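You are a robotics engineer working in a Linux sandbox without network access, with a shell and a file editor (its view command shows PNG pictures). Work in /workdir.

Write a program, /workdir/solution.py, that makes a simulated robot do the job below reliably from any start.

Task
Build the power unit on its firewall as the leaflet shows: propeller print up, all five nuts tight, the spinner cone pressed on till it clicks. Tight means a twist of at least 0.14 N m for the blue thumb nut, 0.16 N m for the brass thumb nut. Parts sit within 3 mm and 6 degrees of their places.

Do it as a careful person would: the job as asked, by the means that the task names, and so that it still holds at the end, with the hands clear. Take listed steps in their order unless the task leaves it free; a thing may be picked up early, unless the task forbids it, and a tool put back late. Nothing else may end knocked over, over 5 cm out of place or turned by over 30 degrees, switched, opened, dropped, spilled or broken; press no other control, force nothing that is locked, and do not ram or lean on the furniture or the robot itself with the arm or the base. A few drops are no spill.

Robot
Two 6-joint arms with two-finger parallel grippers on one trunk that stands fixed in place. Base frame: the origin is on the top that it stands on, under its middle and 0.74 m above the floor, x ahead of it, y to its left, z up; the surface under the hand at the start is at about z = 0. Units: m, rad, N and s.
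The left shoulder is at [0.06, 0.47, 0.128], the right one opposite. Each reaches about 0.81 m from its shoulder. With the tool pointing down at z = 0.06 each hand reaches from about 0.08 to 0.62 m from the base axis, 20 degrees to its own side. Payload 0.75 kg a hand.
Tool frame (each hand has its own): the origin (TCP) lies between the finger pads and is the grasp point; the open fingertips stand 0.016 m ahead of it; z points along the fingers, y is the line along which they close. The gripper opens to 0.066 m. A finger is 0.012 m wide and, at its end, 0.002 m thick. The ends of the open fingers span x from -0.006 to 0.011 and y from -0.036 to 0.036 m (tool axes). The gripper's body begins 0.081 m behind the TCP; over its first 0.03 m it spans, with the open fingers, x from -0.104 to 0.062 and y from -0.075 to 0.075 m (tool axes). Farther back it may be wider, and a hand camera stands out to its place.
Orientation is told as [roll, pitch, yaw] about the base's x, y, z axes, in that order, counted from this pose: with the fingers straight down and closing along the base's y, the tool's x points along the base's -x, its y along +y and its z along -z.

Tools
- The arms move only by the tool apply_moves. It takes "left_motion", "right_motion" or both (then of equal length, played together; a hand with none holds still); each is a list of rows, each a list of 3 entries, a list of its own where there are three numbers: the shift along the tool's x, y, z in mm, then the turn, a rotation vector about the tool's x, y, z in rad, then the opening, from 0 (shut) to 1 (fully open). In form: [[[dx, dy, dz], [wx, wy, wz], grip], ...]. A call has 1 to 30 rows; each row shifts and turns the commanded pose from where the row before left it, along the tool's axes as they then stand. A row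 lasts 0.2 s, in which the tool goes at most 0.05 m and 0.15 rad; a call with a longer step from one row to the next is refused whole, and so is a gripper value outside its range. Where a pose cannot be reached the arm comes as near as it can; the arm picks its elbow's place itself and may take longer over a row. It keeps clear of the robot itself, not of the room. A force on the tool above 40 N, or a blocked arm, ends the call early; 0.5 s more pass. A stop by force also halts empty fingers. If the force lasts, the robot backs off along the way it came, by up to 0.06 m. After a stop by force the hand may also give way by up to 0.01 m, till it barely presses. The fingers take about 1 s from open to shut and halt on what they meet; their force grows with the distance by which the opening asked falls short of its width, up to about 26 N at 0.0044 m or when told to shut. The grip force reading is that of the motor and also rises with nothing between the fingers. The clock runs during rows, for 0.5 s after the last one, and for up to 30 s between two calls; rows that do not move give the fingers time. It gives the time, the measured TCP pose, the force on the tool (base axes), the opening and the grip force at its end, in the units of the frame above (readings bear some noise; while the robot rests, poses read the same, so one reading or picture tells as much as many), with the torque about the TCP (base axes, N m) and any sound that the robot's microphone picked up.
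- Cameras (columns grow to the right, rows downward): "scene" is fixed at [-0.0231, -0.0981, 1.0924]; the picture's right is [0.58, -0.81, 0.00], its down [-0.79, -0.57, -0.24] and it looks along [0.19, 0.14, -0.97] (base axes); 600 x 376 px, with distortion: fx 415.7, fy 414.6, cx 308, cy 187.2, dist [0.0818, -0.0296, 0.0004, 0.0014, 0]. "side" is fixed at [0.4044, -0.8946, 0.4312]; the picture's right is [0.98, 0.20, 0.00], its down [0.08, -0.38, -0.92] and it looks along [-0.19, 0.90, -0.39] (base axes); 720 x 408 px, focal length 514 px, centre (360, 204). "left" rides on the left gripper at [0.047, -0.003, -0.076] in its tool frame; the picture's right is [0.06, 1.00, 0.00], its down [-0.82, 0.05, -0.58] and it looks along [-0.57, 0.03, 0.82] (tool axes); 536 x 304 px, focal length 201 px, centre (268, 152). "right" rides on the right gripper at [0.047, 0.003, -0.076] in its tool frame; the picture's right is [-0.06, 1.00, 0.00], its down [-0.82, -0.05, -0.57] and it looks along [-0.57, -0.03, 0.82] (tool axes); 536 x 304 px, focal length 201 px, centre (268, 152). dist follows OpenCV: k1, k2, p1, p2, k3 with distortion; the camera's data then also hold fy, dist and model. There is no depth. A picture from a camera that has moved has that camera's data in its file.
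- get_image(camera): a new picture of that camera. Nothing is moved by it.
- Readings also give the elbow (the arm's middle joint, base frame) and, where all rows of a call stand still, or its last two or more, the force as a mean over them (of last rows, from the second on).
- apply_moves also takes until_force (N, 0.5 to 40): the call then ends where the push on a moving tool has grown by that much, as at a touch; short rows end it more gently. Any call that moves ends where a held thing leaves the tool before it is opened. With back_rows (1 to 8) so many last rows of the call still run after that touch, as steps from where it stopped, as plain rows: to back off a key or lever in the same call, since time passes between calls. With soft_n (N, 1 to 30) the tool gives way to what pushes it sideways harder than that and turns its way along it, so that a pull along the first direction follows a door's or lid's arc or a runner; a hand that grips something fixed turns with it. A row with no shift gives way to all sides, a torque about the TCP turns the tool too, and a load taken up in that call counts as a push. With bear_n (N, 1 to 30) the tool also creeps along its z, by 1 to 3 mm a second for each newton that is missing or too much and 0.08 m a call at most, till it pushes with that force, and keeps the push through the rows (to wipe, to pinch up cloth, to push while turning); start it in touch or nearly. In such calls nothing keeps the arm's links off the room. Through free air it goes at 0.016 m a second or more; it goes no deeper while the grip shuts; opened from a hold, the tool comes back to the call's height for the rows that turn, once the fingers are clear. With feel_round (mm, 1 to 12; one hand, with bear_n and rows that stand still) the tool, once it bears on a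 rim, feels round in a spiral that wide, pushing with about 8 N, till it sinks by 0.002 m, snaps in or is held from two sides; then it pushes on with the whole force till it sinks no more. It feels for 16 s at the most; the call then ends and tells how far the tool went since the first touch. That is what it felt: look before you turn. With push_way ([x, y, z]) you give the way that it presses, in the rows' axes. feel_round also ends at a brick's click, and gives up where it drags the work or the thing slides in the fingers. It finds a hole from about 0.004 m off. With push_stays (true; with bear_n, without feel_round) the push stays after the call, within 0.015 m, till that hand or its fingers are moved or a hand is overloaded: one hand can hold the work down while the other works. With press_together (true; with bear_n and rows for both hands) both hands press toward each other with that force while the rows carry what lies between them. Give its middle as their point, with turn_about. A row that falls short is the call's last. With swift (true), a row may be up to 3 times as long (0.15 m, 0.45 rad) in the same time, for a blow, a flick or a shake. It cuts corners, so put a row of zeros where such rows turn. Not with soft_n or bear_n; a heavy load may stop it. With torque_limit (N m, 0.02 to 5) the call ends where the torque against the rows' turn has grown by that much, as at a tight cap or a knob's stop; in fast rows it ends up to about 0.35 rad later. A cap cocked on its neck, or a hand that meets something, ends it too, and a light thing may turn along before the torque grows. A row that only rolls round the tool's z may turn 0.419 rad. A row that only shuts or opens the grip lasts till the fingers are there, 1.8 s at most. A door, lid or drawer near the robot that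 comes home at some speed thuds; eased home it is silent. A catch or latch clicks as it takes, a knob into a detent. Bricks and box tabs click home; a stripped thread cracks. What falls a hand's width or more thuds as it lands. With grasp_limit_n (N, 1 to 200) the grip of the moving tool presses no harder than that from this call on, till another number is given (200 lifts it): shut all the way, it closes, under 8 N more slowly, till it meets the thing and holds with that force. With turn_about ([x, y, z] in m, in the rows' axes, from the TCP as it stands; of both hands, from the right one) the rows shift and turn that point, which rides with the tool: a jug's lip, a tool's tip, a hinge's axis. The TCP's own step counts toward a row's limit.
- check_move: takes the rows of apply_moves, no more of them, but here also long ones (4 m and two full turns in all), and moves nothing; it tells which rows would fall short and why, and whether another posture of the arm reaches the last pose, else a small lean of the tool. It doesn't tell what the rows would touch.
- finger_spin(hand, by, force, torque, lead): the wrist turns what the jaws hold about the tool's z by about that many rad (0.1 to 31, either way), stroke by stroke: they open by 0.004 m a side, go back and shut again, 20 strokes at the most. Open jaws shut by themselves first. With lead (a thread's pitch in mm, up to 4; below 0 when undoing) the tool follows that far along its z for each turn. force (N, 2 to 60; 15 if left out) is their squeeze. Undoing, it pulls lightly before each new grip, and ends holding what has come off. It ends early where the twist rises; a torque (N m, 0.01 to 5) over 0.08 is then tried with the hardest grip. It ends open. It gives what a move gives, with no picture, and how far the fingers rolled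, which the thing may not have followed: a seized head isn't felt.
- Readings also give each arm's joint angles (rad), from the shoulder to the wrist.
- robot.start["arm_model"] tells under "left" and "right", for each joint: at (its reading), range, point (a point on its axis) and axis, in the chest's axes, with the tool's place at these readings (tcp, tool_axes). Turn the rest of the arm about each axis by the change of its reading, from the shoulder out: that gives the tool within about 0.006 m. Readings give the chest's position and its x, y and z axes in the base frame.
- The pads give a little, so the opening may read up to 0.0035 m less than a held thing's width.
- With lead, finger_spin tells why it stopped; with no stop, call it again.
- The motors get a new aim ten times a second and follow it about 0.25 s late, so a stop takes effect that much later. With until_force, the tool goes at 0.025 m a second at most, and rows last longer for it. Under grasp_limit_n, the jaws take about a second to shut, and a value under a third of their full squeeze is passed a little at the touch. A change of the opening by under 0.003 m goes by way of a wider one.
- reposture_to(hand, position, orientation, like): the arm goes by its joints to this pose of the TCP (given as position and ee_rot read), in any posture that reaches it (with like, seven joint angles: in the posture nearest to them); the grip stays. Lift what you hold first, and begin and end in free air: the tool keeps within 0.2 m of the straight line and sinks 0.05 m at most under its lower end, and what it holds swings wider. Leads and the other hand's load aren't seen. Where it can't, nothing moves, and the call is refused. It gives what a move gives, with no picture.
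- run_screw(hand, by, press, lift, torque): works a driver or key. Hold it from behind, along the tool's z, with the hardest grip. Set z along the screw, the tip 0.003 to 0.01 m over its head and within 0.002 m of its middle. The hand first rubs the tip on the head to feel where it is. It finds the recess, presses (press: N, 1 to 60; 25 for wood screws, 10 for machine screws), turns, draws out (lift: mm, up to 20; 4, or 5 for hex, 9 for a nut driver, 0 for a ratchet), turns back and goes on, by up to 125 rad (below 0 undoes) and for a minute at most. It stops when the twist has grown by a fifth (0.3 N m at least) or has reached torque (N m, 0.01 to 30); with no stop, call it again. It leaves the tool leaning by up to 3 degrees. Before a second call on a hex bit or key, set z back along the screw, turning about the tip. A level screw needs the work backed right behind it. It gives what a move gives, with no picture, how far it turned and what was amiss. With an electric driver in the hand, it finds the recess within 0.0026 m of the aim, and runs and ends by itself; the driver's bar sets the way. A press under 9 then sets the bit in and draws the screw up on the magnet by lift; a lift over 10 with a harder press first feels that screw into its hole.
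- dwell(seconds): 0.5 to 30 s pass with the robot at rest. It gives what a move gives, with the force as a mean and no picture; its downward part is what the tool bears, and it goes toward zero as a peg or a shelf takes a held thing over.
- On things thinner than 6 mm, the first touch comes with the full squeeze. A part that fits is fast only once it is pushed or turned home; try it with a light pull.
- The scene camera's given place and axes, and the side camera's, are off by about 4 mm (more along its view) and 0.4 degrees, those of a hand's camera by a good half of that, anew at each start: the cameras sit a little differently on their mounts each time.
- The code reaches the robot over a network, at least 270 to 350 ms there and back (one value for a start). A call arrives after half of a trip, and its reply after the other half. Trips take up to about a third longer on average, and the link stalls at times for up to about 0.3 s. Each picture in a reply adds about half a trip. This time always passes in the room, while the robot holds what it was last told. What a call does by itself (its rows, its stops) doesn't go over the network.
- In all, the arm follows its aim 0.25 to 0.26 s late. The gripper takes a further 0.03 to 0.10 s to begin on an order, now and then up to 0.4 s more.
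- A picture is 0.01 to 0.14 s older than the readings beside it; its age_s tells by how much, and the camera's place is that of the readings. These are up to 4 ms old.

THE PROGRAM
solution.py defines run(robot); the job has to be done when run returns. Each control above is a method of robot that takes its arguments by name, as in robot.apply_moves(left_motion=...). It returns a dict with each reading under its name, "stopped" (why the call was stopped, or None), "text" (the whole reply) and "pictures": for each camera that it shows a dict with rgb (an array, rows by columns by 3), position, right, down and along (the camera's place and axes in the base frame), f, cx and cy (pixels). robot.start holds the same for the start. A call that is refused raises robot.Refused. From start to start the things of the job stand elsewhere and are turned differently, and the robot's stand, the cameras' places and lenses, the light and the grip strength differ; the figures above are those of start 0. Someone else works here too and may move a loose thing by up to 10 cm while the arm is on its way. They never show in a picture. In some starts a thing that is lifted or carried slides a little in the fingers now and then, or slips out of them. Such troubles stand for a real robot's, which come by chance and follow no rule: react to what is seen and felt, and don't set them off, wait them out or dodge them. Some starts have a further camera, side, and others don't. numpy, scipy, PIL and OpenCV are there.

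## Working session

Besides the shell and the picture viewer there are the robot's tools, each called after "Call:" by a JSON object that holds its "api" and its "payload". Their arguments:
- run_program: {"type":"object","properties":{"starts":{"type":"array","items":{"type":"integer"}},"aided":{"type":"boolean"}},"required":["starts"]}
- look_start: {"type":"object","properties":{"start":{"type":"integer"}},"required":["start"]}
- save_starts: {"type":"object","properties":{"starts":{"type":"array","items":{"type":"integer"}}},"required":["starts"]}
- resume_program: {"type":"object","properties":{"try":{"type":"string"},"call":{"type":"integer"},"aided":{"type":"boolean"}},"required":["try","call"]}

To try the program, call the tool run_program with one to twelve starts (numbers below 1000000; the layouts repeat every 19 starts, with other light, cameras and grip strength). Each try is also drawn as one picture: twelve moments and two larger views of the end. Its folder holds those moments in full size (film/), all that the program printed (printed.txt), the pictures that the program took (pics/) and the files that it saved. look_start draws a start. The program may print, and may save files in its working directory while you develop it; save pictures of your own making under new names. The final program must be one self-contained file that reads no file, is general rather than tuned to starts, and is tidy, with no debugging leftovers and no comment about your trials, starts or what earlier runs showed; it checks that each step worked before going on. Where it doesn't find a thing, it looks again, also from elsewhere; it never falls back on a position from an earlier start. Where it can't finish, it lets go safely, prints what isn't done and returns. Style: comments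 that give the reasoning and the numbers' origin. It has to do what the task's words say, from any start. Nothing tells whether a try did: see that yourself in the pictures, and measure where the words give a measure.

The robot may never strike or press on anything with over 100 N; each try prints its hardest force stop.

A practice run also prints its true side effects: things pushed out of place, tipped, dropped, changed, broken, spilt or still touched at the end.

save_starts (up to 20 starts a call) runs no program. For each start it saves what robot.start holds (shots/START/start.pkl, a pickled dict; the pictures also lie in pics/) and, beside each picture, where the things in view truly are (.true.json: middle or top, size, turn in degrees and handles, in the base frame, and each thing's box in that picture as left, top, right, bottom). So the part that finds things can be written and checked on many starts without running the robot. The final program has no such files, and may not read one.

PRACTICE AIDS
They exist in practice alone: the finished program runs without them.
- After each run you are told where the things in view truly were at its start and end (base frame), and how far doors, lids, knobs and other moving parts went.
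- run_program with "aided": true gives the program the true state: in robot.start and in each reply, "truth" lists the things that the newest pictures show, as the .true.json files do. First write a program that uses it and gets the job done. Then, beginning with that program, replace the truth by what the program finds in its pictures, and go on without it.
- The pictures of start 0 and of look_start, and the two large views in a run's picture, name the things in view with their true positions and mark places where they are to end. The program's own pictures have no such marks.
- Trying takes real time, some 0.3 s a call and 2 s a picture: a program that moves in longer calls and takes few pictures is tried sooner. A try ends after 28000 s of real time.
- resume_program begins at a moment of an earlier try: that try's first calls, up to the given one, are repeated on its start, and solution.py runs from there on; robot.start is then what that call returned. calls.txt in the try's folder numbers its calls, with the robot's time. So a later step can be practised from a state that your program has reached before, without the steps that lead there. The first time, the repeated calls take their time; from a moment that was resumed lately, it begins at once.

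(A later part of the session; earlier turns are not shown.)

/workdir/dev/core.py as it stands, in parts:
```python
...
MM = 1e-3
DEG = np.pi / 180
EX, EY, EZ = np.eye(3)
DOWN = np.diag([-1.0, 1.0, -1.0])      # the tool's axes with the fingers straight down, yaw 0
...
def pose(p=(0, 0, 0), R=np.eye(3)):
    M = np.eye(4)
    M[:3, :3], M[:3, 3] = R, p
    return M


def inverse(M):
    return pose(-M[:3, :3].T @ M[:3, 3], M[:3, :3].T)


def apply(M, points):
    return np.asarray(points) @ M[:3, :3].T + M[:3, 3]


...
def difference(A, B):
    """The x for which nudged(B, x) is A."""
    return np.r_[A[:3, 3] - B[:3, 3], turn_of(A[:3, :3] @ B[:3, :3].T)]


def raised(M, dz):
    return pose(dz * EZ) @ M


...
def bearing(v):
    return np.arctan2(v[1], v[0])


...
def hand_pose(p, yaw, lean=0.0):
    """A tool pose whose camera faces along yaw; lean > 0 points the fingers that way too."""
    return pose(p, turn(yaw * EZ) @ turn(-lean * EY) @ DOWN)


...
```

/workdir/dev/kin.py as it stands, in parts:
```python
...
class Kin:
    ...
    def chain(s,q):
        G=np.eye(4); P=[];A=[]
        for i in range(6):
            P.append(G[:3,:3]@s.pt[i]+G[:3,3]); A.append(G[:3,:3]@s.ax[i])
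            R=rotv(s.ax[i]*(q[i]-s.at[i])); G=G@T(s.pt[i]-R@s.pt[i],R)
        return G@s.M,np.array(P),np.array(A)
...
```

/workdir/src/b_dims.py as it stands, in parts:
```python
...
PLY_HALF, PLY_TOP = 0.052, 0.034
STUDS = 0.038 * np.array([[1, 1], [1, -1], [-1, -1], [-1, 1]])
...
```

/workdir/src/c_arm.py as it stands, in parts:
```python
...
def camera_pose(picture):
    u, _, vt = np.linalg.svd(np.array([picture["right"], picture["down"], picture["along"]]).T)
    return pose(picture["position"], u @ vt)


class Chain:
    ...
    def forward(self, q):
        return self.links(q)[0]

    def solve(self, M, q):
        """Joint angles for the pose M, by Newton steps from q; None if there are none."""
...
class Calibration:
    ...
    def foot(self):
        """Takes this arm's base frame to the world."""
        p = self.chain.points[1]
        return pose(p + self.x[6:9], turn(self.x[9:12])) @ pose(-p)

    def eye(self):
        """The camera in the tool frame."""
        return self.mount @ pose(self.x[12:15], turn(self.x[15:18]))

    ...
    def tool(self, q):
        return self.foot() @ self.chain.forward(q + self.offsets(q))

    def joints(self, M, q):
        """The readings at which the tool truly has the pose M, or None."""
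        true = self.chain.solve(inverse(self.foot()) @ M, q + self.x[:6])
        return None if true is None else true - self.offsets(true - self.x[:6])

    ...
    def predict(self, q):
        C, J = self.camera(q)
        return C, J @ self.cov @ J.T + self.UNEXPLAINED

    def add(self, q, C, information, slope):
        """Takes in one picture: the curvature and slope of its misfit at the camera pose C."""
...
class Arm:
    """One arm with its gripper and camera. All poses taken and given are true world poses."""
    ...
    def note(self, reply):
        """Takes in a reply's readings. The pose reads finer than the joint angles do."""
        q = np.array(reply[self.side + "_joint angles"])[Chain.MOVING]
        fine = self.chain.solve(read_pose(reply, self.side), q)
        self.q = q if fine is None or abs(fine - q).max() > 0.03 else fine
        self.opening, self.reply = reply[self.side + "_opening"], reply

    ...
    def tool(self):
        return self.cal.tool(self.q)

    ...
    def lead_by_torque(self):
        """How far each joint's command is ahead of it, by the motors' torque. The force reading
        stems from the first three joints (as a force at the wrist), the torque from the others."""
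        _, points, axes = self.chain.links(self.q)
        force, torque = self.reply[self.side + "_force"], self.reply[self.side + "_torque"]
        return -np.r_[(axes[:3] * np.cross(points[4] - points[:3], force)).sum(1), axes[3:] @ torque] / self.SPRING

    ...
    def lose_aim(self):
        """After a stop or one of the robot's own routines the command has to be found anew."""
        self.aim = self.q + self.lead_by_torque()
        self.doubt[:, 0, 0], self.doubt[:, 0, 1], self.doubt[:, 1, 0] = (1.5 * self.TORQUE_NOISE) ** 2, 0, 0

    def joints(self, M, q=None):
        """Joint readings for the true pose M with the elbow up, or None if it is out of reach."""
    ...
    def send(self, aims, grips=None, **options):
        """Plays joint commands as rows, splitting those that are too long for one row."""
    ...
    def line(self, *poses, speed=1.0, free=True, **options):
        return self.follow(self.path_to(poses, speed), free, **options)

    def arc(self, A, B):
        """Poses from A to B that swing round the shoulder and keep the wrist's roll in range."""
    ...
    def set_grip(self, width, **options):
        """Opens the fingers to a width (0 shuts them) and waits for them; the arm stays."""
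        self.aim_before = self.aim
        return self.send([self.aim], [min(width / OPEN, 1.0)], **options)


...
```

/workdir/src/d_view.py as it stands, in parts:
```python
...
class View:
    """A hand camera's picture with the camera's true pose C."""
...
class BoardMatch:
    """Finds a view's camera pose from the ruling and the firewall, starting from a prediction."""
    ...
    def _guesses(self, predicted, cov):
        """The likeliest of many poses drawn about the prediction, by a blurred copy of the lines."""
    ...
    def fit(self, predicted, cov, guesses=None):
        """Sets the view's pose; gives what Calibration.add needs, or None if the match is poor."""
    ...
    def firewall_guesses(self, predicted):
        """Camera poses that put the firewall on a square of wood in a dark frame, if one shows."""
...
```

```bash
cd /workdir && cat src/d_view.py dev/t_survey.py dev/mk.py
```

```text
# ------------------------------------------------------------------------------------------------
# Pictures. Each one is matched to the board's ruling and the firewall's edges to get its true pose.
# ------------------------------------------------------------------------------------------------
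def sample(image, uv):
    """The image at fractional pixel positions, 0 outside it."""
    flat = uv.reshape(-1, 2).astype(np.float32)
    grid = np.vstack([flat, np.zeros((1024 - len(flat) % 1024, 2), np.float32)]).reshape(-1, 1024, 2)
    values = cv2.remap(image, grid, None, cv2.INTER_LINEAR)
    return values.reshape((-1,) + image.shape[2:])[:len(flat)].reshape(uv.shape[:-1] + image.shape[2:])


def blur(image, sigma):
    return cv2.GaussianBlur(image, (0, 0), sigma)


def peaks(profiles, offsets):
    """The place, to a fraction of a step, and the height of each row's maximum (0 at a row's end)."""
    i, k = profiles[:, 1:-1].argmax(1) + 1, np.arange(len(profiles))
    a, b, c = profiles[k, i - 1], profiles[k, i], profiles[k, i + 1]
    between = np.clip(0.5 * (a - c) / np.minimum(a - 2 * b + c, -1e-9), -0.5, 0.5)
    return offsets[i] + between * (offsets[1] - offsets[0]), b * ((b >= a) & (b >= c))


def _ruling():
    """Points on the board's lines with the lines' directions, but for those under the stand."""
    rows = [(x, y, 0, 1) for x in np.arange(-3, 4) * GRID for y in np.arange(-0.43, 0.431, 0.01)]
    rows += [(x, y, 1, 0) for y in np.arange(-8, 9) * GRID for x in np.arange(-0.155, 0.156, 0.01)]
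    rows = np.array(rows) + np.r_[BOARD_MIDDLE, 0, 0]
    rows = rows[(abs(rows[:, :2]) > BASE_HALF + 0.01).any(1)]
    return np.c_[rows[:, :2], np.full(len(rows), BOARD_TOP)], np.c_[rows[:, 2:], np.zeros(len(rows))]


def _ply_edges():
    """Points on the firewall's outline, anticlockwise, but for those under its two clamps."""
    points, ways = [], []
    for k in range(4):
        out, way = heading(k * np.pi / 2), heading((k + 1) * np.pi / 2)
        for s in np.arange(-0.048, 0.049, 0.004):
            if k % 2 == 0 or abs(s) > 0.014:
                points.append(out * PLY_HALF + way * s + PLY_TOP * EZ)
                ways.append(way)
    return np.array(points), np.array(ways)


RULING, PLY_EDGES = _ruling(), _ply_edges()


class View:
    """A hand camera's picture with the camera's true pose C."""

    def __init__(self, picture, C):
        self.rgb, self.C = picture["rgb"].astype(np.float32), C
        self.f, self.centre = picture["f"], np.array([picture["cx"], picture["cy"]]) - 0.5
        self.size = np.array(self.rgb.shape[1::-1])
        self.hidden = np.zeros(self.rgb.shape[:2], np.uint8)

    def project(self, points, C=None):
        C = self.C if C is None else C
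        local = (points - C[:3, 3]) @ C[:3, :3]
        return local[..., :2] / np.maximum(local[..., 2:], 1e-3) * self.f + self.centre

    def ray(self, uv):
        local = (np.asarray(uv, float) - self.centre) / self.f
        return np.concatenate([local, np.ones(local.shape[:-1] + (1,))], -1) @ self.C[:3, :3].T

    def on_plane(self, uv, z):
        ray = self.ray(uv)
        return self.C[:3, 3] + ray * ((z - self.C[2, 3]) / np.minimum(ray[..., 2:], -1e-3))

    def shows(self, uv, margin=2):
        inside = ((uv > margin) & (uv < self.size - 1 - margin)).all(-1)
        at = np.clip(uv + 0.5, 0, self.size - 1).astype(int)
        return inside & (self.hidden[at[..., 1], at[..., 0]] == 0)

    def across(self, image, points, ways, reach, along):
        """Profiles of the image across projected lines: those points that show, their pixels,
        the pixel normals (to the right of the way, seen from above), the offsets, the profiles."""
        uv = self.project(points)
        keep = self.shows(uv) & (length(points - self.C[:3, 3]) < 0.55)
        points, uv = points[keep], uv[keep]
        tangent = unit(self.project(points + ways[keep] * MM) - uv)
        normal = np.c_[-tangent[:, 1], tangent[:, 0]]
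        offsets = np.arange(-reach - 1, reach + 1.01, 0.5)
        grid = (uv[:, None, None] + offsets[:, None, None] * normal[:, None, None]
                + np.arange(-along, along + 1)[:, None] * tangent[:, None, None])
        return points, uv, normal, offsets, sample(image, grid).mean(2)


class BoardMatch:
    """Finds a view's camera pose from the ruling and the firewall, starting from a prediction."""

    def __init__(self, view):
        self.view = view
        # The ruling is thin, a few percent lighter than the grey board: a top-hat of the log image.
        grey = blur(np.log(view.rgb.mean(2) + 8), 0.8)
        lines = grey - cv2.morphologyEx(grey, cv2.MORPH_OPEN, np.ones((9, 9), np.uint8))
        smooth = np.log(blur(view.rgb, 1) + 8)
        tint = smooth - smooth.mean(2, keepdims=True)
        plain = (smooth.mean(2) > np.log(70)) & (abs(tint).max(2) < 0.15) & (view.hidden == 0)
        self.plain = cv2.erode(plain.astype(np.uint8), np.ones((7, 7), np.uint8))
        self.lines = np.clip(lines - cv2.blur(lines, (15, 15)), -0.06, 0.06) * self.plain
        self.wood = blur(view.rgb[..., :2].mean(2) - view.rgb[..., 2], 0.6)

    def _matches(self, reach):
        points, uv, normal, offsets, profiles = self.view.across(self.lines, *RULING, reach, 4)
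        where, height = peaks(profiles, offsets)
        keep = height > 0.008
        found = [points[keep], normal[keep], (uv + where[:, None] * normal)[keep], np.minimum(height[keep] / 0.03, 1)]
        points, uv, normal, offsets, profiles = self.view.across(self.wood, *PLY_EDGES, reach + 0.5, 2)
        where, height = peaks(profiles[:, :-2] - profiles[:, 2:], offsets[1:-1])
        keep = (height > 12) & self.view.shows(uv + (reach + 2) * normal) & self.view.shows(uv - (reach + 2) * normal)
        edges = [points[keep], normal[keep], (uv + where[:, None] * normal)[keep], np.ones(keep.sum())]
        return [np.concatenate(pair) for pair in zip(found, edges)]

    def _refine(self, C, predicted, firmness, reaches):
        view = self.view
        for reach in reaches:
            view.C = C
            points, normal, uv, weight = self._matches(reach)
            for _ in range(3):
                error = ((view.project(points, C) - uv) * normal).sum(1)
                J = np.array([((view.project(points, nudged(C, d)) - uv) * normal).sum(1) - error
                              for d in 1e-5 * np.eye(6)]).T / 1e-5
                # 0.6 px of noise a point, and next to no say for points that are far off.
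                W = weight / (1 + (error / max(reach / 2, 0.7)) ** 2) ** 2 / 0.6 ** 2
                information, slope = J.T @ (J * W[:, None]), J.T @ (W * error)
                step = -np.linalg.solve(information + firmness, slope + firmness @ difference(C, predicted))
                C = nudged(C, step)
        off = difference(C, predicted)
        support = (weight * np.exp(-2 * error ** 2)).sum()
        return support - min(off @ firmness @ off, 100) / 2, support, weight.sum(), C, information, slope + information @ step

    def _guesses(self, predicted, cov):
        """The likeliest of many poses drawn about the prediction, by a blurred copy of the lines."""
        view = self.view
        soft = blur(np.maximum(self.lines, 0), 1.5)
        soft = (soft - cv2.blur(soft, (17, 17))) * self.plain
        edge = length(np.dstack([cv2.Sobel(blur(self.wood, 1.5), -1, *d) for d in ((1, 0), (0, 1))]))
        edge = np.minimum(edge / 100, 1) * 0.02
        draws = np.random.default_rng(0).multivariate_normal(np.zeros(6), cov, 2500, method="eigh")
        poses = np.array([nudged(predicted, x) for x in draws])
        scores = np.zeros(len(poses))
        for image, points in ((soft, RULING[0][::2]), (edge, PLY_EDGES[0][::2])):
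            points = points[(abs(view.project(points, predicted) - view.centre) < view.centre + 20).all(1)]
            local = (points - poses[:, None, :3, 3]) @ poses[:, :3, :3]
            scores += sample(image, local[..., :2] / np.maximum(local[..., 2:], 1e-3) * view.f + view.centre).sum(1)
        return list(poses[np.argsort(-scores)[:6]])

    def fit(self, predicted, cov, guesses=None):
        """Sets the view's pose; gives what Calibration.add needs, or None if the match is poor."""
        firmness = np.linalg.inv(cov)
        sure = np.sqrt(np.trace(cov[:3, :3])) / 0.15 + np.sqrt(np.trace(cov[3:, 3:])) < 3 / self.view.f
        if sure:
            fits = [self._refine(predicted, predicted, firmness, (3, 2, 1.5))]
        else:
            guesses = guesses or [predicted] + self._guesses(predicted, cov)
            fits = [self._refine(C, predicted, firmness, (6, 4, 3, 2, 1.5)) for C in guesses]
        _, support, total, C, information, slope = max(fits, key=lambda fit: fit[0])
        self.quality = sure, support, total
        good = support > (15 if sure else 70) and support > 0.65 * total
        self.view.C = C if good else predicted
        return (C, information, slope) if good else None

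    def firewall_guesses(self, predicted):
        """Camera poses that put the firewall on a square of wood in a dark frame, if one shows."""
        view, step = self.view, 0.004
        view.C = predicted
        axis = np.arange(-0.3, 0.3, step)
        plane = np.stack(np.meshgrid(axis, axis, [PLY_TOP], indexing="ij"), -1)[:, :, 0]
        wood = sample(np.clip(self.wood / (view.rgb.mean(2) + 20) * 5 - 0.5, 0, 1), view.project(plane))
        inner, outer = int(2 * PLY_HALF / step) | 1, int(0.14 / step) | 1
        fill = cv2.blur(wood, (inner, inner))
        score = fill - (cv2.blur(wood, (outer, outer)) * outer ** 2 - fill * inner ** 2) / (outer ** 2 - inner ** 2)
        if score.max() < 0.45:
            return None
        middle = plane[np.unravel_index(score.argmax(), score.shape)]
        return nudged(predicted, np.r_[-middle[:2], 0, 0, 0, 0])


import pickle,time
LOG=[]
class Spy:
    def __init__(s,r): s.r=r; s.start=r.start; s.Refused=r.Refused
    def __getattr__(s,n):
        def f(**k):
            o=getattr(s.r,n)(**k); LOG.append((n,k,o)); return o
        return f
def look(arm):
    pic=arm.robot.get_image(camera=arm.side)['pictures'][arm.side]
    q=arm.chain.solve(camera_pose(pic)@inverse(arm.cal.mount),arm.q)
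    C,cov=arm.cal.predict(q); view=View(pic,C); m=BoardMatch(view); t=time.process_time()
    if not arm.cal.sightings:
        C1=m.firewall_guesses(C)
        J=np.zeros((6,3)); J[3:]=np.eye(3); J[:3]=np.cross(np.eye(3),C1[:3,3]-PLY_TOP*EZ).T
        cov1=J@J.T*0.045**2+np.diag([.003]*3+[.002]*3)**2
        r=m.fit(C,cov,[C1]+m._guesses(C1,cov1))
    else: r=m.fit(C,cov)
    if r: arm.cal.add(q,*r)
    d=difference(view.C,C)
    print(arm.side,'look',m.quality[0],'%.0f/%.0f'%m.quality[1:],r is not None,(d[:3]/MM).round(1),(d[3:]/DEG).round(2),'sd',(np.sqrt(np.diag(cov))[:3]/MM).round(1),'%.2f'%(time.process_time()-t))
    LOG.append(('view',arm.side,dict(pic=pic,C=view.C,q=q,tool=view.C@inverse(arm.cal.eye()),opening=arm.opening)))
    return view
def run(robot):
    robot=Spy(robot); np.set_printoptions(suppress=True,linewidth=200)
    try: go(robot)
    finally: pickle.dump((robot.start,LOG),open('log.pkl','wb'))
def go(robot):
    arms={s:Arm(robot,s,np.array([0.35,0.01])) for s in ('left','right')}
    def base_pose(arm,x,y,z,yaw,lean=0):
        sg=1 if arm.side=='left' else -1
        return hand_pose(apply(arm.cal.foot(),[x,sg*y,z]),sg*yaw*DEG,lean*DEG)
    def to(arm,M):
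        if not arm.line(*arm.arc(arm.tool,M)): print('STOP',arm.reply['stopped'],arm.reply['text'][-300:])
        d=difference(arm.tool,M); print('   err',(d[:3]/MM).round(1),(d[3:]/DEG).round(1),'drag',(arm.drag*1000).round(1))
    for arm in arms.values(): to(arm,base_pose(arm,0.27,0.33,0.25,-40))
    for arm in arms.values():
        for p in [(0.30,0.12,0.22,-45),(0.30,0.10,0.18,-90),(0.30,0.23,0.19,-90,-12),(0.30,0.36,0.19,-90),(0.33,0.50,0.19,-90),(0.46,0.36,0.19,0,0),(0.47,0.2,0.22,20,-10),(0.36,0.22,0.19,0,15),(0.25,0.22,0.19,0),(0.16,0.18,0.19,0,-12),(0.12,0.2,0.19,150),(0.27,0.33,0.25,-40)]:
            to(arm,base_pose(arm,*p)); look(arm)
        LOG.append(('cal',arm.side,arm.cal.x.copy()))
    # fine steps
    for arm in arms.values():
        sg=1 if arm.side=='left' else -1
        for p in [(0.038,sg*0.038),(-0.038,sg*0.038)]:
            M=hand_pose([*p,0.13],-sg*55*DEG)
            if arm.joints(M) is None: continue
            to(arm,M); look(arm)
            for z in (0.11,0.105):
                M[2,3]=z
                for k in range(3):
                    arm.line(M); d=difference(arm.tool,M); print('   fine',z,(d[:3]/MM).round(2),(d[3:]/DEG).round(1),((arm.q-arm.joints(M))*1000).round(1))
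            look(arm)
            arm.line(raised(M,0.04))
        to(arm,base_pose(arm,0.27,0.33,0.25,-40))
import sys,glob
parts=sorted(glob.glob('/workdir/src/*.py'))
txt=''.join(open(p).read() for p in parts)
open('/workdir/dev/core.py','w').write(txt)
if len(sys.argv)>1: txt+=''.join(open(a).read() for a in sys.argv[1:])
open('/workdir/solution.py','w').write(txt.rstrip()+'\n')
```

View /workdir/start0/pics/000_scene.png

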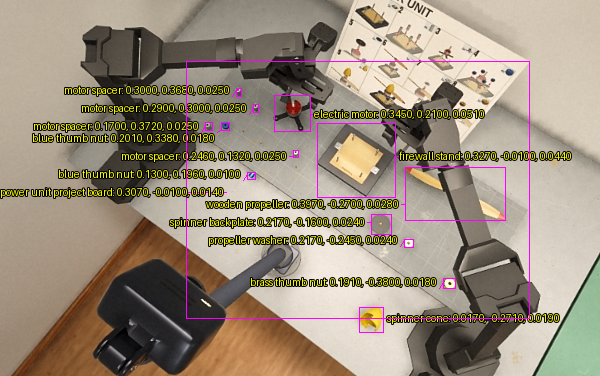

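View /workdir/start0/pics/000_side.png

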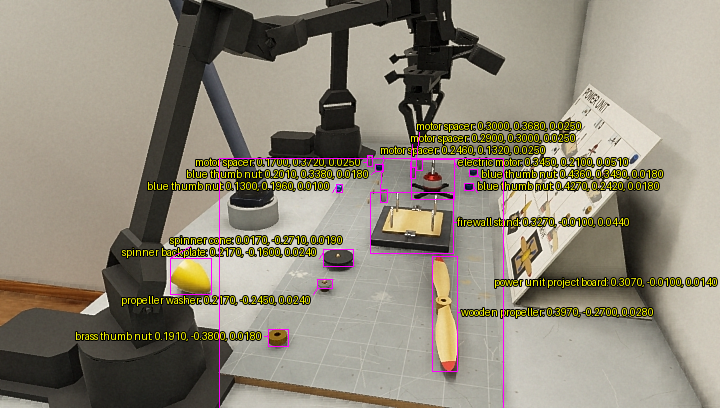

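```bash
cd /workdir && ls runs runs/004_start0 runs/004_start0/pics | head -80; cat mont.py; cat dev/a12.py; cat shots/1/pics/*scene*.true.json | head -c 3500
```

```text
runs:
002_start0
003_start0
003_start11
003_start3
003_start8
004_start0
004_start5

runs/004_start0:
calls.txt
film
film.png
log.pkl
pics
printed.txt
solution.py

runs/004_start0/pics:
000_left.json
000_left.png
000_right.json
000_right.png
000_scene.json
000_scene.png
000_side.json
000_side.png
005_left.json
005_left.png
008_left.json
008_left.png
010_left.json
010_left.png
013_left.json
013_left.png
015_left.json
015_left.png
018_left.json
018_left.png
020_left.json
020_left.png
023_left.json
023_left.png
025_left.json
025_left.png
028_left.json
028_left.png
032_left.json
032_left.png
035_left.json
035_left.png
037_right.json
037_right.png
040_right.json
040_right.png
042_right.json
042_right.png
045_right.json
045_right.png
047_right.json
047_right.png
050_right.json
050_right.png
052_right.json
052_right.png
055_right.json
055_right.png
057_right.json
057_right.png
060_right.json
060_right.png
064_right.json
064_right.png
067_right.json
067_right.png
069_left.json
069_left.png
078_left.json
078_left.png
081_left.json
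import sys,cv2,numpy as np
def mont(files,out,cols=2,scale=1.5,rot=False,crop=None):
    ims=[]
    for f in files:
        im=cv2.imread(f) if isinstance(f,str) else f
        if crop: im=im[crop[1]:crop[3],crop[0]:crop[2]]
        if rot: im=im[::-1,::-1]
        im=cv2.resize(im,None,fx=scale,fy=scale,interpolation=cv2.INTER_CUBIC)
        if isinstance(f,str): cv2.putText(im,f.split('/')[-1][:-4],(3,14),0,0.5,(0,0,255),1)
        ims.append(im)
    h=max(i.shape[0] for i in ims); w=max(i.shape[1] for i in ims)
    ims=[np.pad(i,((0,h-i.shape[0]),(0,w-i.shape[1]),(0,0))) for i in ims]
    while len(ims)%cols: ims.append(ims[0]*0)
    cv2.imwrite(out,np.vstack([np.hstack(ims[i:i+cols]) for i in range(0,len(ims),cols)]))
if __name__=='__main__':
    import argparse
    a=argparse.ArgumentParser(); a.add_argument('f',nargs='+'); a.add_argument('-o',default='v/m.png'); a.add_argument('-c',type=int,default=2); a.add_argument('-s',type=float,default=1.5); a.add_argument('-r',action='store_true'); a.add_argument('--crop',type=lambda s:[int(x) for x in s.split(',')])
    a=a.parse_args(); mont(a.f,a.o,a.c,a.s,a.r,a.crop)
import sys; sys.path.insert(0,'/workdir/dev')
from core import *
import pickle
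np.set_printoptions(precision=0,suppress=True,linewidth=220)
class R: pass
st,LOG=pickle.load(open(sys.argv[1]+'/log.pkl','rb')); r=R(); r.start=st
side=sys.argv[2]; a=Arm(r,side,np.zeros(2))
M=read_pose(st,side); M[:3,:3]=DOWN; qp=a.q; cp=a.q
for n,k,o in LOG:
    if n=='apply_moves' and side+'_motion' in k:
        for d,w,g in k[side+'_motion']: M=M@pose(np.array(d)*MM,turn(w))
        a.note(o); c=a.chain.solve(M,a.q)
        print('%2d'%len(k[side+'_motion']),'%.1f'%o['t'],'q',a.q*100,'dcmd',(c-cp)*1e3,'dq',(a.q-qp)*1e3,'e',(c-a.q)*1e3,'tq',a.lead_by_torque()*1e3); qp=a.q; cp=c
{"time_s": 0.0, "things": [{"name": "motor spacer", "centre": [0.167, 0.084, 0.013], "size": [0.013, 0.013, 0.025], "yaw": -137.0, "tilt": 0, "foot_top_z": [0.0, 0.025], "box": [315, 233, 321, 240]}, {"name": "motor spacer", "centre": [0.195, 0.402, 0.025], "size": [0.013, 0.013, 0.025], "yaw": 95.0, "tilt": 0, "foot_top_z": [0.012, 0.037], "box": [191, 227, 199, 235]}, {"name": "motor spacer", "centre": [0.519, 0.35, 0.025], "size": [0.013, 0.013, 0.025], "yaw": -106.0, "tilt": 0, "foot_top_z": [0.012, 0.037], "box": [215, 117, 221, 125]}, {"name": "motor spacer", "centre": [0.395, -0.143, 0.025], "size": [0.013, 0.013, 0.025], "yaw": 50.0, "tilt": 0, "foot_top_z": [0.012, 0.037], "box": [391, 147, 398, 155]}, {"name": "electric motor", "centre": [0.462, 0.259, 0.051], "size": [0.09, 0.09, 0.078], "yaw": 163.0, "tilt": 0, "foot_top_z": [0.012, 0.09], "box": [239, 122, 262, 156]}, {"name": "spinner backplate", "centre": [0.267, -0.11, 0.024], "size": [0.051, 0.051, 0.004], "yaw": -90.0, "tilt": 0, "foot_top_z": [0.022, 0.026], "box": [379, 186, 398, 205]}, {"name": "wooden propeller", "centre": [0.447, -0.22, 0.028], "size": [0.28, 0.027, 0.011], "yaw": -84.0, "tilt": 0, "foot_top_z": [0.022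, 0.033], "box": [371, 123, 465, 142]}, {"name": "propeller washer", "centre": [0.267, -0.195, 0.024], "size": [0.022, 0.022, 0.003], "yaw": -90.0, "tilt": 0, "foot_top_z": [0.022, 0.025], "box": [416, 190, 425, 198]}, {"name": "blue thumb nut", "centre": [0.309, 0.296, 0.018], "size": [0.02, 0.02, 0.012], "yaw": -145.0, "tilt": 0, "foot_top_z": [0.012, 0.024], "box": [234, 185, 241, 193]}, {"name": "blue thumb nut", "centre": [0.491, 0.422, 0.018], "size": [0.02, 0.02, 0.012], "yaw": 153.0, "tilt": 0, "foot_top_z": [0.012, 0.024], "box": [189, 127, 197, 135]}, {"name": "blue thumb nut", "centre": [0.257, 0.21, 0.018], "size": [0.02, 0.02, 0.012], "yaw": 113.0, "tilt": 0, "foot_top_z": [0.012, 0.024], "box": [266, 201, 273, 210]}, {"name": "blue thumb nut", "centre": [0.248, 0.296, 0.018], "size": [0.02, 0.02, 0.012], "yaw": -20.0, "tilt": 0, "foot_top_z": [0.012, 0.024], "box": [233, 206, 241, 214]}, {"name": "brass thumb nut", "centre": [0.383, -0.399, 0.018], "size": [0.025, 0.025, 0.012], "yaw": -74.0, "tilt": 0, "foot_top_z": [0.012, 0.024], "box": [483, 147, 493, 157]}, {"name": "spinner cone", "centre": [0.167, -0.218, 0.028], "size": [0.049, 0.051, 0.056], "yaw": -2.0, "tilt": 0, "foot_top_z": [0.0, 0.056], "box": [422, 222, 444, 240]}, {"name": "firewall stand", "centre": [0.377, 0.04, 0.044], "size": [0.16, 0.14, 0.063], "yaw": -90.0, "tilt": 0, "foot_top_z": [0.012, 0.075], "box": [300, 137, 361, 186]}, {"name": "power unit project board", "centre": [0.357, 0.04, 0.014], "size": [0.88, 0.33, 0.028], "yaw": -90.0, "tilt": 0, "foot_top_z": [0.0, 0.028], "box": [166, 110, 503, 237]}]}
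```

```bash
cd /workdir && cat > dev/t_base.py <<'EOF'


import pickle,time,os,sys,traceback
LOG=[]
START=int(os.getcwd().split('start')[-1]) if 'start' in os.getcwd() else -1
OUT=open('out.txt','w',buffering=1) if START>=0 else sys.stdout
def P(*a): print(*a,file=OUT)
class Spy:
    def __init__(s,r): s.r=r; s.start=r.start; s.Refused=r.Refused; s.n=0; s.truth=r.start.get('truth')
    def __getattr__(s,n):
        def f(**k):
            o=getattr(s.r,n)(**k); s.n+=1; LOG.append((n,k,o))
            if o.get('truth'): s.truth=o['truth']
            return o
        return f
def look(arm,tag=''):
    pic=arm.robot.get_image(camera=arm.side)['pictures'][arm.side]
    q=arm.chain.solve(camera_pose(pic)@inverse(arm.cal.mount),arm.q)
    C,cov=arm.cal.predict(q); view=View(pic,C); m=BoardMatch(view); t=time.process_time()
    if not arm.cal.sightings:
        C1=m.firewall_guesses(C)
        J=np.zeros((6,3)); J[3:]=np.eye(3); J[:3]=np.cross(np.eye(3),C1[:3,3]-PLY_TOP*EZ).T
        cov1=J@J.T*0.045**2+np.diag([.003]*3+[.002]*3)**2
        r=m.fit(C,cov,[C1]+m._guesses(C1,cov1))
    else: r=m.fit(C,cov)
    if r: arm.cal.add(q,*r)
    d=difference(view.C,C)
    P(arm.robot.n,arm.side,'look',tag,m.quality[0],'%.0f/%.0f'%m.quality[1:],r is not None,(d[:3]/MM).round(1),(d[3:]/DEG).round(2))
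    LOG.append(('view',arm.side,dict(pic=pic,C=view.C,q=q,tool=view.C@inverse(arm.cal.eye()),opening=arm.opening,tag=tag,n=arm.robot.n,other={a.side:a.tool for a in ARMS.values()})))
    return view
ARMS={}
def base_pose(arm,x,y,z,yaw,lean=0):
    sg=1 if arm.side=='left' else -1
    return hand_pose(apply(arm.cal.foot(),[x,sg*y,z]),sg*yaw*DEG,lean*DEG)
def err(arm,M,tag=''):
    d=difference(arm.tool,M); P(arm.robot.n,'   err',tag,(d[:3]/MM).round(1),(d[3:]/DEG).round(1),'F',arm.reply[arm.side+'_force'],'open %.4f'%arm.opening,arm.reply['stopped'] or '')
def to(arm,M):
    if not arm.line(*arm.arc(arm.tool,M)): P('STOP',arm.reply['stopped'],arm.reply['text'][-300:])
    err(arm,M)
def park(arm): to(arm,base_pose(arm,0.27,0.33,0.25,-40))
def setup(robot,sides=('left','right')):
    ARMS.update({s:Arm(robot,s,np.array([0.35,0.01])) for s in ('left','right')})
    for arm in ARMS.values(): park(arm)
    for s in sides:
        arm=ARMS[s]
        for p in [(0.30,0.12,0.22,-45),(0.30,0.10,0.18,-90),(0.30,0.23,0.19,-90,-12),(0.36,0.22,0.19,0,15),(0.25,0.22,0.19,0),(0.27,0.33,0.25,-40)]:
            to(arm,base_pose(arm,*p)); look(arm)
    return ARMS['left'],ARMS['right']
def truths(robot,name,truth=None):
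    st=[t for t in robot.start['truth'] if 'stand' in t['name']][0]
    return [(np.array(t['centre'])-np.r_[st['centre'][:2],0],t) for t in (truth or robot.start['truth']) if name in t['name']]
def run(robot):
    robot=Spy(robot); np.set_printoptions(suppress=True,linewidth=200)
    try: go(robot)
    except Exception: P(traceback.format_exc()); print('CRASH')
    finally: pickle.dump((robot.start,LOG),open('log.pkl','wb'))
EOF
cat > dev/t_e1.py <<'EOF'
def stairs(robot):
    L,R=setup(robot,('left',))
    for M in [hand_pose([-0.038,0.038,0.14],-55*DEG),hand_pose([-0.1,0.3,0.1],-55*DEG)]:
        to(L,M)
        def step(d,n=1,hold=1):
            q0=L.q.copy(); a0=L.aim.copy()
            L.send([a0+d*(i+1)/n for i in range(n)]+[a0+d]*hold)
            P('step',(d*1e3).round(1),n,hold,'dq',((L.q-q0)*1e3).round(1),'lead',((L.aim-L.q)*1e3).round(1),'tq',(L.lead_by_torque()*1e3).round(0))
        s=np.array([1,1,-1,1,1,1.])
        for sg in (1,-1):
            step(sg*s*np.array([15,45,30,20,20,15])*1e-3,6)
            step(0*s,1,3)
            for k in range(4): step(sg*s*0.002)
            for k in range(3): step(sg*s*0.005)
            for k in range(3): step(sg*s*0.005,5)
            for k in range(2): step(sg*s*0.012,2)
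            step(0*s,1,10)
            s=np.array([1,1,-1,1,1,1.])
        # reposture
        for dz in (0.0,0.02):
            T=raised(L.chain.forward(L.q),dz); q=L.chain.solve(T,L.q)
            Rr=T[:3,:3]@DOWN.T; rpy=[np.arctan2(Rr[2,1],Rr[2,2]),-np.arcsin(Rr[2,0]),np.arctan2(Rr[1,0],Rr[0,0])]
            t0=L.reply['t']; r=robot.reposture_to(hand='left',position=T[:3,3].tolist(),orientation=[float(x) for x in rpy],like=[float(x) for x in np.insert(q,2,0)])
            L.note(r); L.aim=q; P('reposture',r['t']-t0,((q-L.q)*1e3).round(1),'tq',(L.lead_by_torque()*1e3).round(0),r['text'][:200])
            for sg in (1,-1,1): step(sg*s*np.array([15,45,30,20,20,15])*1e-3*(1 if sg>0 else 2),6)
def close(robot):
    L,R=setup(robot)
    for name,arm in [('spacer',L),('blue',L),('electric',L),('stand',L),('backplate',R),('washer',R),('wooden',R),('brass',R),('cone',R)]:
        p,t=truths(robot,name)[1 if name=='spacer' else 0]
        if arm is R and name=='backplate': park(L)
        if name=='stand': p=p+[-0.038,0.038,0]
        out=bearing(p-arm.shoulder); top=t['foot_top_z'][1]
        for dy,lean,dz in [(0,0,0.028),(-70 if arm is L else 70,-20,0.035),(0,35,0.035)]:
            M=hand_pose([*p[:2],top+dz],out+dy*DEG,lean*DEG)
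            if arm.joints(M) is None: P('no reach',name); continue
            try:
                if lean==0: to(arm,raised(M,0.05))
                arm.line(M); look(arm,name)
            except Trouble as e: P(e)
        arm.line(raised(arm.tool,0.05))
    # the hands look at one another
    park(R)
    for yaw,w in [(0,0.066),(90,0.066),(90,0.013),(0,0.013)]:
        to(L,hand_pose([-0.13,0.05,0.13],(yaw-90)*DEG)); L.set_grip(w); L.send([L.aim]*3); look(L,'self')
        if yaw==0 and w>0.06: to(R,hand_pose([-0.13,-0.12,0.10],90*DEG,70*DEG)@np.eye(4) if 0 else hand_pose([-0.13,-0.10,0.12],90*DEG,70*DEG))
        look(R,'hand')
def insert(robot):
    L,R=setup(robot,('left',))
    sp=truths(robot,'spacer')
    offs=[0,0.001,0.002]
    for k,(p,t) in enumerate([s for s in sp if s[0][1]>0][:3]):
        out=bearing(p-L.shoulder); top=t['foot_top_z'][1]
        G=hand_pose([*p[:2],top+0.002],out)
        to(L,raised(G,0.08)); L.set_grip(0.035); L.line(raised(G,0.03)); look(L,'pre'); L.line(G); err(L,G,'grasp'); look(L,'at')
        L.set_grip(0); err(L,G,'shut'); P(L.reply['text'][-400:]); look(L,'shut')
        H=inverse(L.tool)@pose([*p[:2],top-0.025]); H[1,3]=0; P('held',H[:3,3]*1e3)
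        L.line(raised(G,0.1)); look(L,'lift')
        stud=STUDS[[3,0,2][k]]
        yaw=bearing(np.r_[stud,0]-L.shoulder)
        def at(z,off=0):
            M=hand_pose([0,0,0],yaw); M[:3,3]=np.r_[stud,z]+off*M[:3,1]-M[:3,:3]@H[:3,3]; return M
        to(L,at(0.11)); look(L,'over')
        for z in (0.088,0.083,0.080):
            L.line(at(z,offs[k])); err(L,at(z),'z%.3f'%z)
        look(L,'near')
        for z in (0.068,0.05,0.036):
            L.line(at(z,offs[k]),speed=0.15,free=False); err(L,at(z),'z%.3f'%z); look(L,'in')
            if L.tool[2,3]-at(z)[2,3]>0.009:
                r=robot.apply_moves(left_motion=[[[0,0,0],[0,0,0],0]]*3,bear_n=4,feel_round=4); L.note(r); L.lose_aim(); P(r['text']); err(L,at(z),'felt'); look(L,'felt')
        L.set_grip(0.03); L.line(raised(L.tool,0.06)); look(L,'after')
        P([ (c.round(4),t['tilt']) for c,t in truths(robot,'spacer',robot.truth)])
def go(robot):
    {1:stairs,20:close,39:insert}[START](robot)
EOF
python3 dev/mk.py dev/t_base.py dev/t_e1.py && python3 -c "import solution"
```

```text
(no output)
```

Call:
{"api": "run_program", "payload": {"starts": [1,20,39], "aided": true}}

```text
start 1: the program ran to its end; ended at 169 s after 92 calls; force stops 0; side effects: none; picture: runs/005_start1/film.png
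truly, at the start (base frame, m): motor spacer middle [0.167, 0.084, 0.013], turned -137.0 degrees; motor spacer middle [0.195, 0.402, 0.025], turned 95.0 degrees; motor spacer middle [0.519, 0.35, 0.025], turned -106.0 degrees; motor spacer middle [0.395, -0.143, 0.025], turned 50.0 degrees; electric motor middle [0.462, 0.259, 0.051], turned 163.0 degrees; spinner backplate middle [0.267, -0.11, 0.024], turned -90.0 degrees; wooden propeller middle [0.447, -0.22, 0.028], turned -84.0 degrees; propeller washer middle [0.267, -0.195, 0.024], turned -90.0 degrees; blue thumb nut middle [0.309, 0.296, 0.018], turned -145.0 degrees; blue thumb nut middle [0.491, 0.422, 0.018], turned 153.0 degrees; blue thumb nut middle [0.257, 0.21, 0.018], turned 113.0 degrees; blue thumb nut middle [0.248, 0.296, 0.018], turned -20.0 degrees; brass thumb nut middle [0.383, -0.399, 0.018], turned -74.0 degrees; spinner cone middle [0.167, -0.218, 0.028], turned -2.0 degrees; firewall stand middle [0.377, 0.04, 0.044], turned -90.0 degrees; power unit project board middle [0.357, 0.04, 0.014], turned -90.0 degrees
truly, at the end (base frame, m): motor spacer middle [0.167, 0.084, 0.013], turned -137.0 degrees; motor spacer middle [0.195, 0.402, 0.025], turned 95.0 degrees; motor spacer middle [0.519, 0.35, 0.025], turned -106.0 degrees; motor spacer middle [0.395, -0.143, 0.025], turned 50.0 degrees; electric motor middle [0.462, 0.259, 0.051], turned 163.0 degrees; spinner backplate middle [0.267, -0.11, 0.024], turned -90.0 degrees; wooden propeller middle [0.447, -0.22, 0.028], turned -84.0 degrees; propeller washer middle [0.267, -0.195, 0.024], turned -90.0 degrees; blue thumb nut middle [0.309, 0.296, 0.018], turned -145.0 degrees; blue thumb nut middle [0.491, 0.422, 0.018], turned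 153.0 degrees; blue thumb nut middle [0.257, 0.21, 0.018], turned 113.0 degrees; blue thumb nut middle [0.248, 0.296, 0.018], turned -20.0 degrees; brass thumb nut middle [0.383, -0.399, 0.018], turned -74.0 degrees; spinner cone middle [0.167, -0.218, 0.028], turned -2.0 degrees; power unit project board middle [0.357, 0.04, 0.014], turned -90.0 degrees; firewall stand middle [0.377, 0.04, 0.044], turned -90.0 degrees

start 20: the program ran to its end; ended at 245 s after 121 calls; force stops 0; side effects: none; picture: runs/005_start20/film.png
truly, at the start (base frame, m): motor spacer middle [0.167, 0.084, 0.013], turned -137.0 degrees; motor spacer middle [0.195, 0.402, 0.025], turned 95.0 degrees; motor spacer middle [0.519, 0.35, 0.025], turned -106.0 degrees; motor spacer middle [0.395, -0.143, 0.025], turned 50.0 degrees; electric motor middle [0.462, 0.259, 0.051], turned 163.0 degrees; spinner backplate middle [0.267, -0.11, 0.024], turned -90.0 degrees; wooden propeller middle [0.447, -0.22, 0.028], turned -84.0 degrees; propeller washer middle [0.267, -0.195, 0.024], turned -90.0 degrees; blue thumb nut middle [0.309, 0.296, 0.018], turned -145.0 degrees; blue thumb nut middle [0.491, 0.422, 0.018], turned 153.0 degrees; blue thumb nut middle [0.257, 0.21, 0.018], turned 113.0 degrees; blue thumb nut middle [0.248, 0.296, 0.018], turned -20.0 degrees; brass thumb nut middle [0.383, -0.399, 0.018], turned -74.0 degrees; spinner cone middle [0.167, -0.218, 0.028], turned -2.0 degrees; firewall stand middle [0.377, 0.04, 0.044], turned -90.0 degrees; power unit project board middle [0.357, 0.04, 0.014], turned -90.0 degrees
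truly, at the end (base frame, m): motor spacer middle [0.167, 0.084, 0.013], turned -137.0 degrees; motor spacer middle [0.195, 0.402, 0.025], turned 95.0 degrees; motor spacer middle [0.519, 0.35, 0.025], turned -106.0 degrees; motor spacer middle [0.395, -0.143, 0.025], turned 50.0 degrees; electric motor middle [0.437, 0.206, 0.051], turned 163.0 degrees; spinner backplate middle [0.267, -0.11, 0.024], turned -90.0 degrees; wooden propeller middle [0.447, -0.22, 0.028], turned -84.0 degrees; propeller washer middle [0.267, -0.195, 0.024], turned -90.0 degrees; blue thumb nut middle [0.309, 0.296, 0.018], turned -145.0 degrees; blue thumb nut middle [0.491, 0.422, 0.018], turned 153.0 degrees; blue thumb nut middle [0.257, 0.21, 0.018], turned 113.0 degrees; blue thumb nut middle [0.248, 0.296, 0.018], turned -20.0 degrees; brass thumb nut middle [0.383, -0.399, 0.018], turned -74.0 degrees; spinner cone middle [0.167, -0.218, 0.028], turned -2.0 degrees; power unit project board middle [0.357, 0.04, 0.014], turned -90.0 degrees; firewall stand middle [0.377, 0.04, 0.044], turned -90.0 degrees

start 39: the program ran to its end; ended at 146 s after 89 calls; force stops 0; side effects: none; picture: runs/005_start39/film.png
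truly, at the start (base frame, m): motor spacer middle [0.167, 0.084, 0.013], turned -137.0 degrees; motor spacer middle [0.195, 0.402, 0.025], turned 95.0 degrees; motor spacer middle [0.519, 0.35, 0.025], turned -106.0 degrees; motor spacer middle [0.395, -0.143, 0.025], turned 50.0 degrees; electric motor middle [0.462, 0.259, 0.051], turned 163.0 degrees; spinner backplate middle [0.267, -0.11, 0.024], turned -90.0 degrees; wooden propeller middle [0.447, -0.22, 0.028], turned -84.0 degrees; propeller washer middle [0.267, -0.195, 0.024], turned -90.0 degrees; blue thumb nut middle [0.309, 0.296, 0.018], turned -145.0 degrees; blue thumb nut middle [0.491, 0.422, 0.018], turned 153.0 degrees; blue thumb nut middle [0.257, 0.21, 0.018], turned 113.0 degrees; blue thumb nut middle [0.248, 0.296, 0.018], turned -20.0 degrees; brass thumb nut middle [0.383, -0.399, 0.018], turned -74.0 degrees; spinner cone middle [0.167, -0.218, 0.028], turned -2.0 degrees; firewall stand middle [0.377, 0.04, 0.044], turned -90.0 degrees; power unit project board middle [0.357, 0.04, 0.014], turned -90.0 degrees
truly, at the end (base frame, m): motor spacer middle [0.34, 0.077, 0.047], turned -116.0 degrees; motor spacer middle [0.415, 0.077, 0.047], turned 72.0 degrees; motor spacer middle [0.341, 0.003, 0.047], turned -154.0 degrees; motor spacer middle [0.395, -0.143, 0.025], turned 50.0 degrees; electric motor middle [0.462, 0.259, 0.051], turned 163.0 degrees; spinner backplate middle [0.267, -0.11, 0.024], turned -90.0 degrees; wooden propeller middle [0.447, -0.22, 0.028], turned -84.0 degrees; propeller washer middle [0.267, -0.195, 0.024], turned -90.0 degrees; blue thumb nut middle [0.309, 0.296, 0.018], turned -145.0 degrees; blue thumb nut middle [0.491, 0.422, 0.018], turned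 153.0 degrees; blue thumb nut middle [0.257, 0.21, 0.018], turned 113.0 degrees; blue thumb nut middle [0.248, 0.296, 0.018], turned -20.0 degrees; brass thumb nut middle [0.383, -0.399, 0.018], turned -74.0 degrees; spinner cone middle [0.167, -0.218, 0.028], turned -2.0 degrees; firewall stand middle [0.377, 0.04, 0.044], turned -90.0 degrees; power unit project board middle [0.357, 0.04, 0.014], turned -90.0 degrees
```

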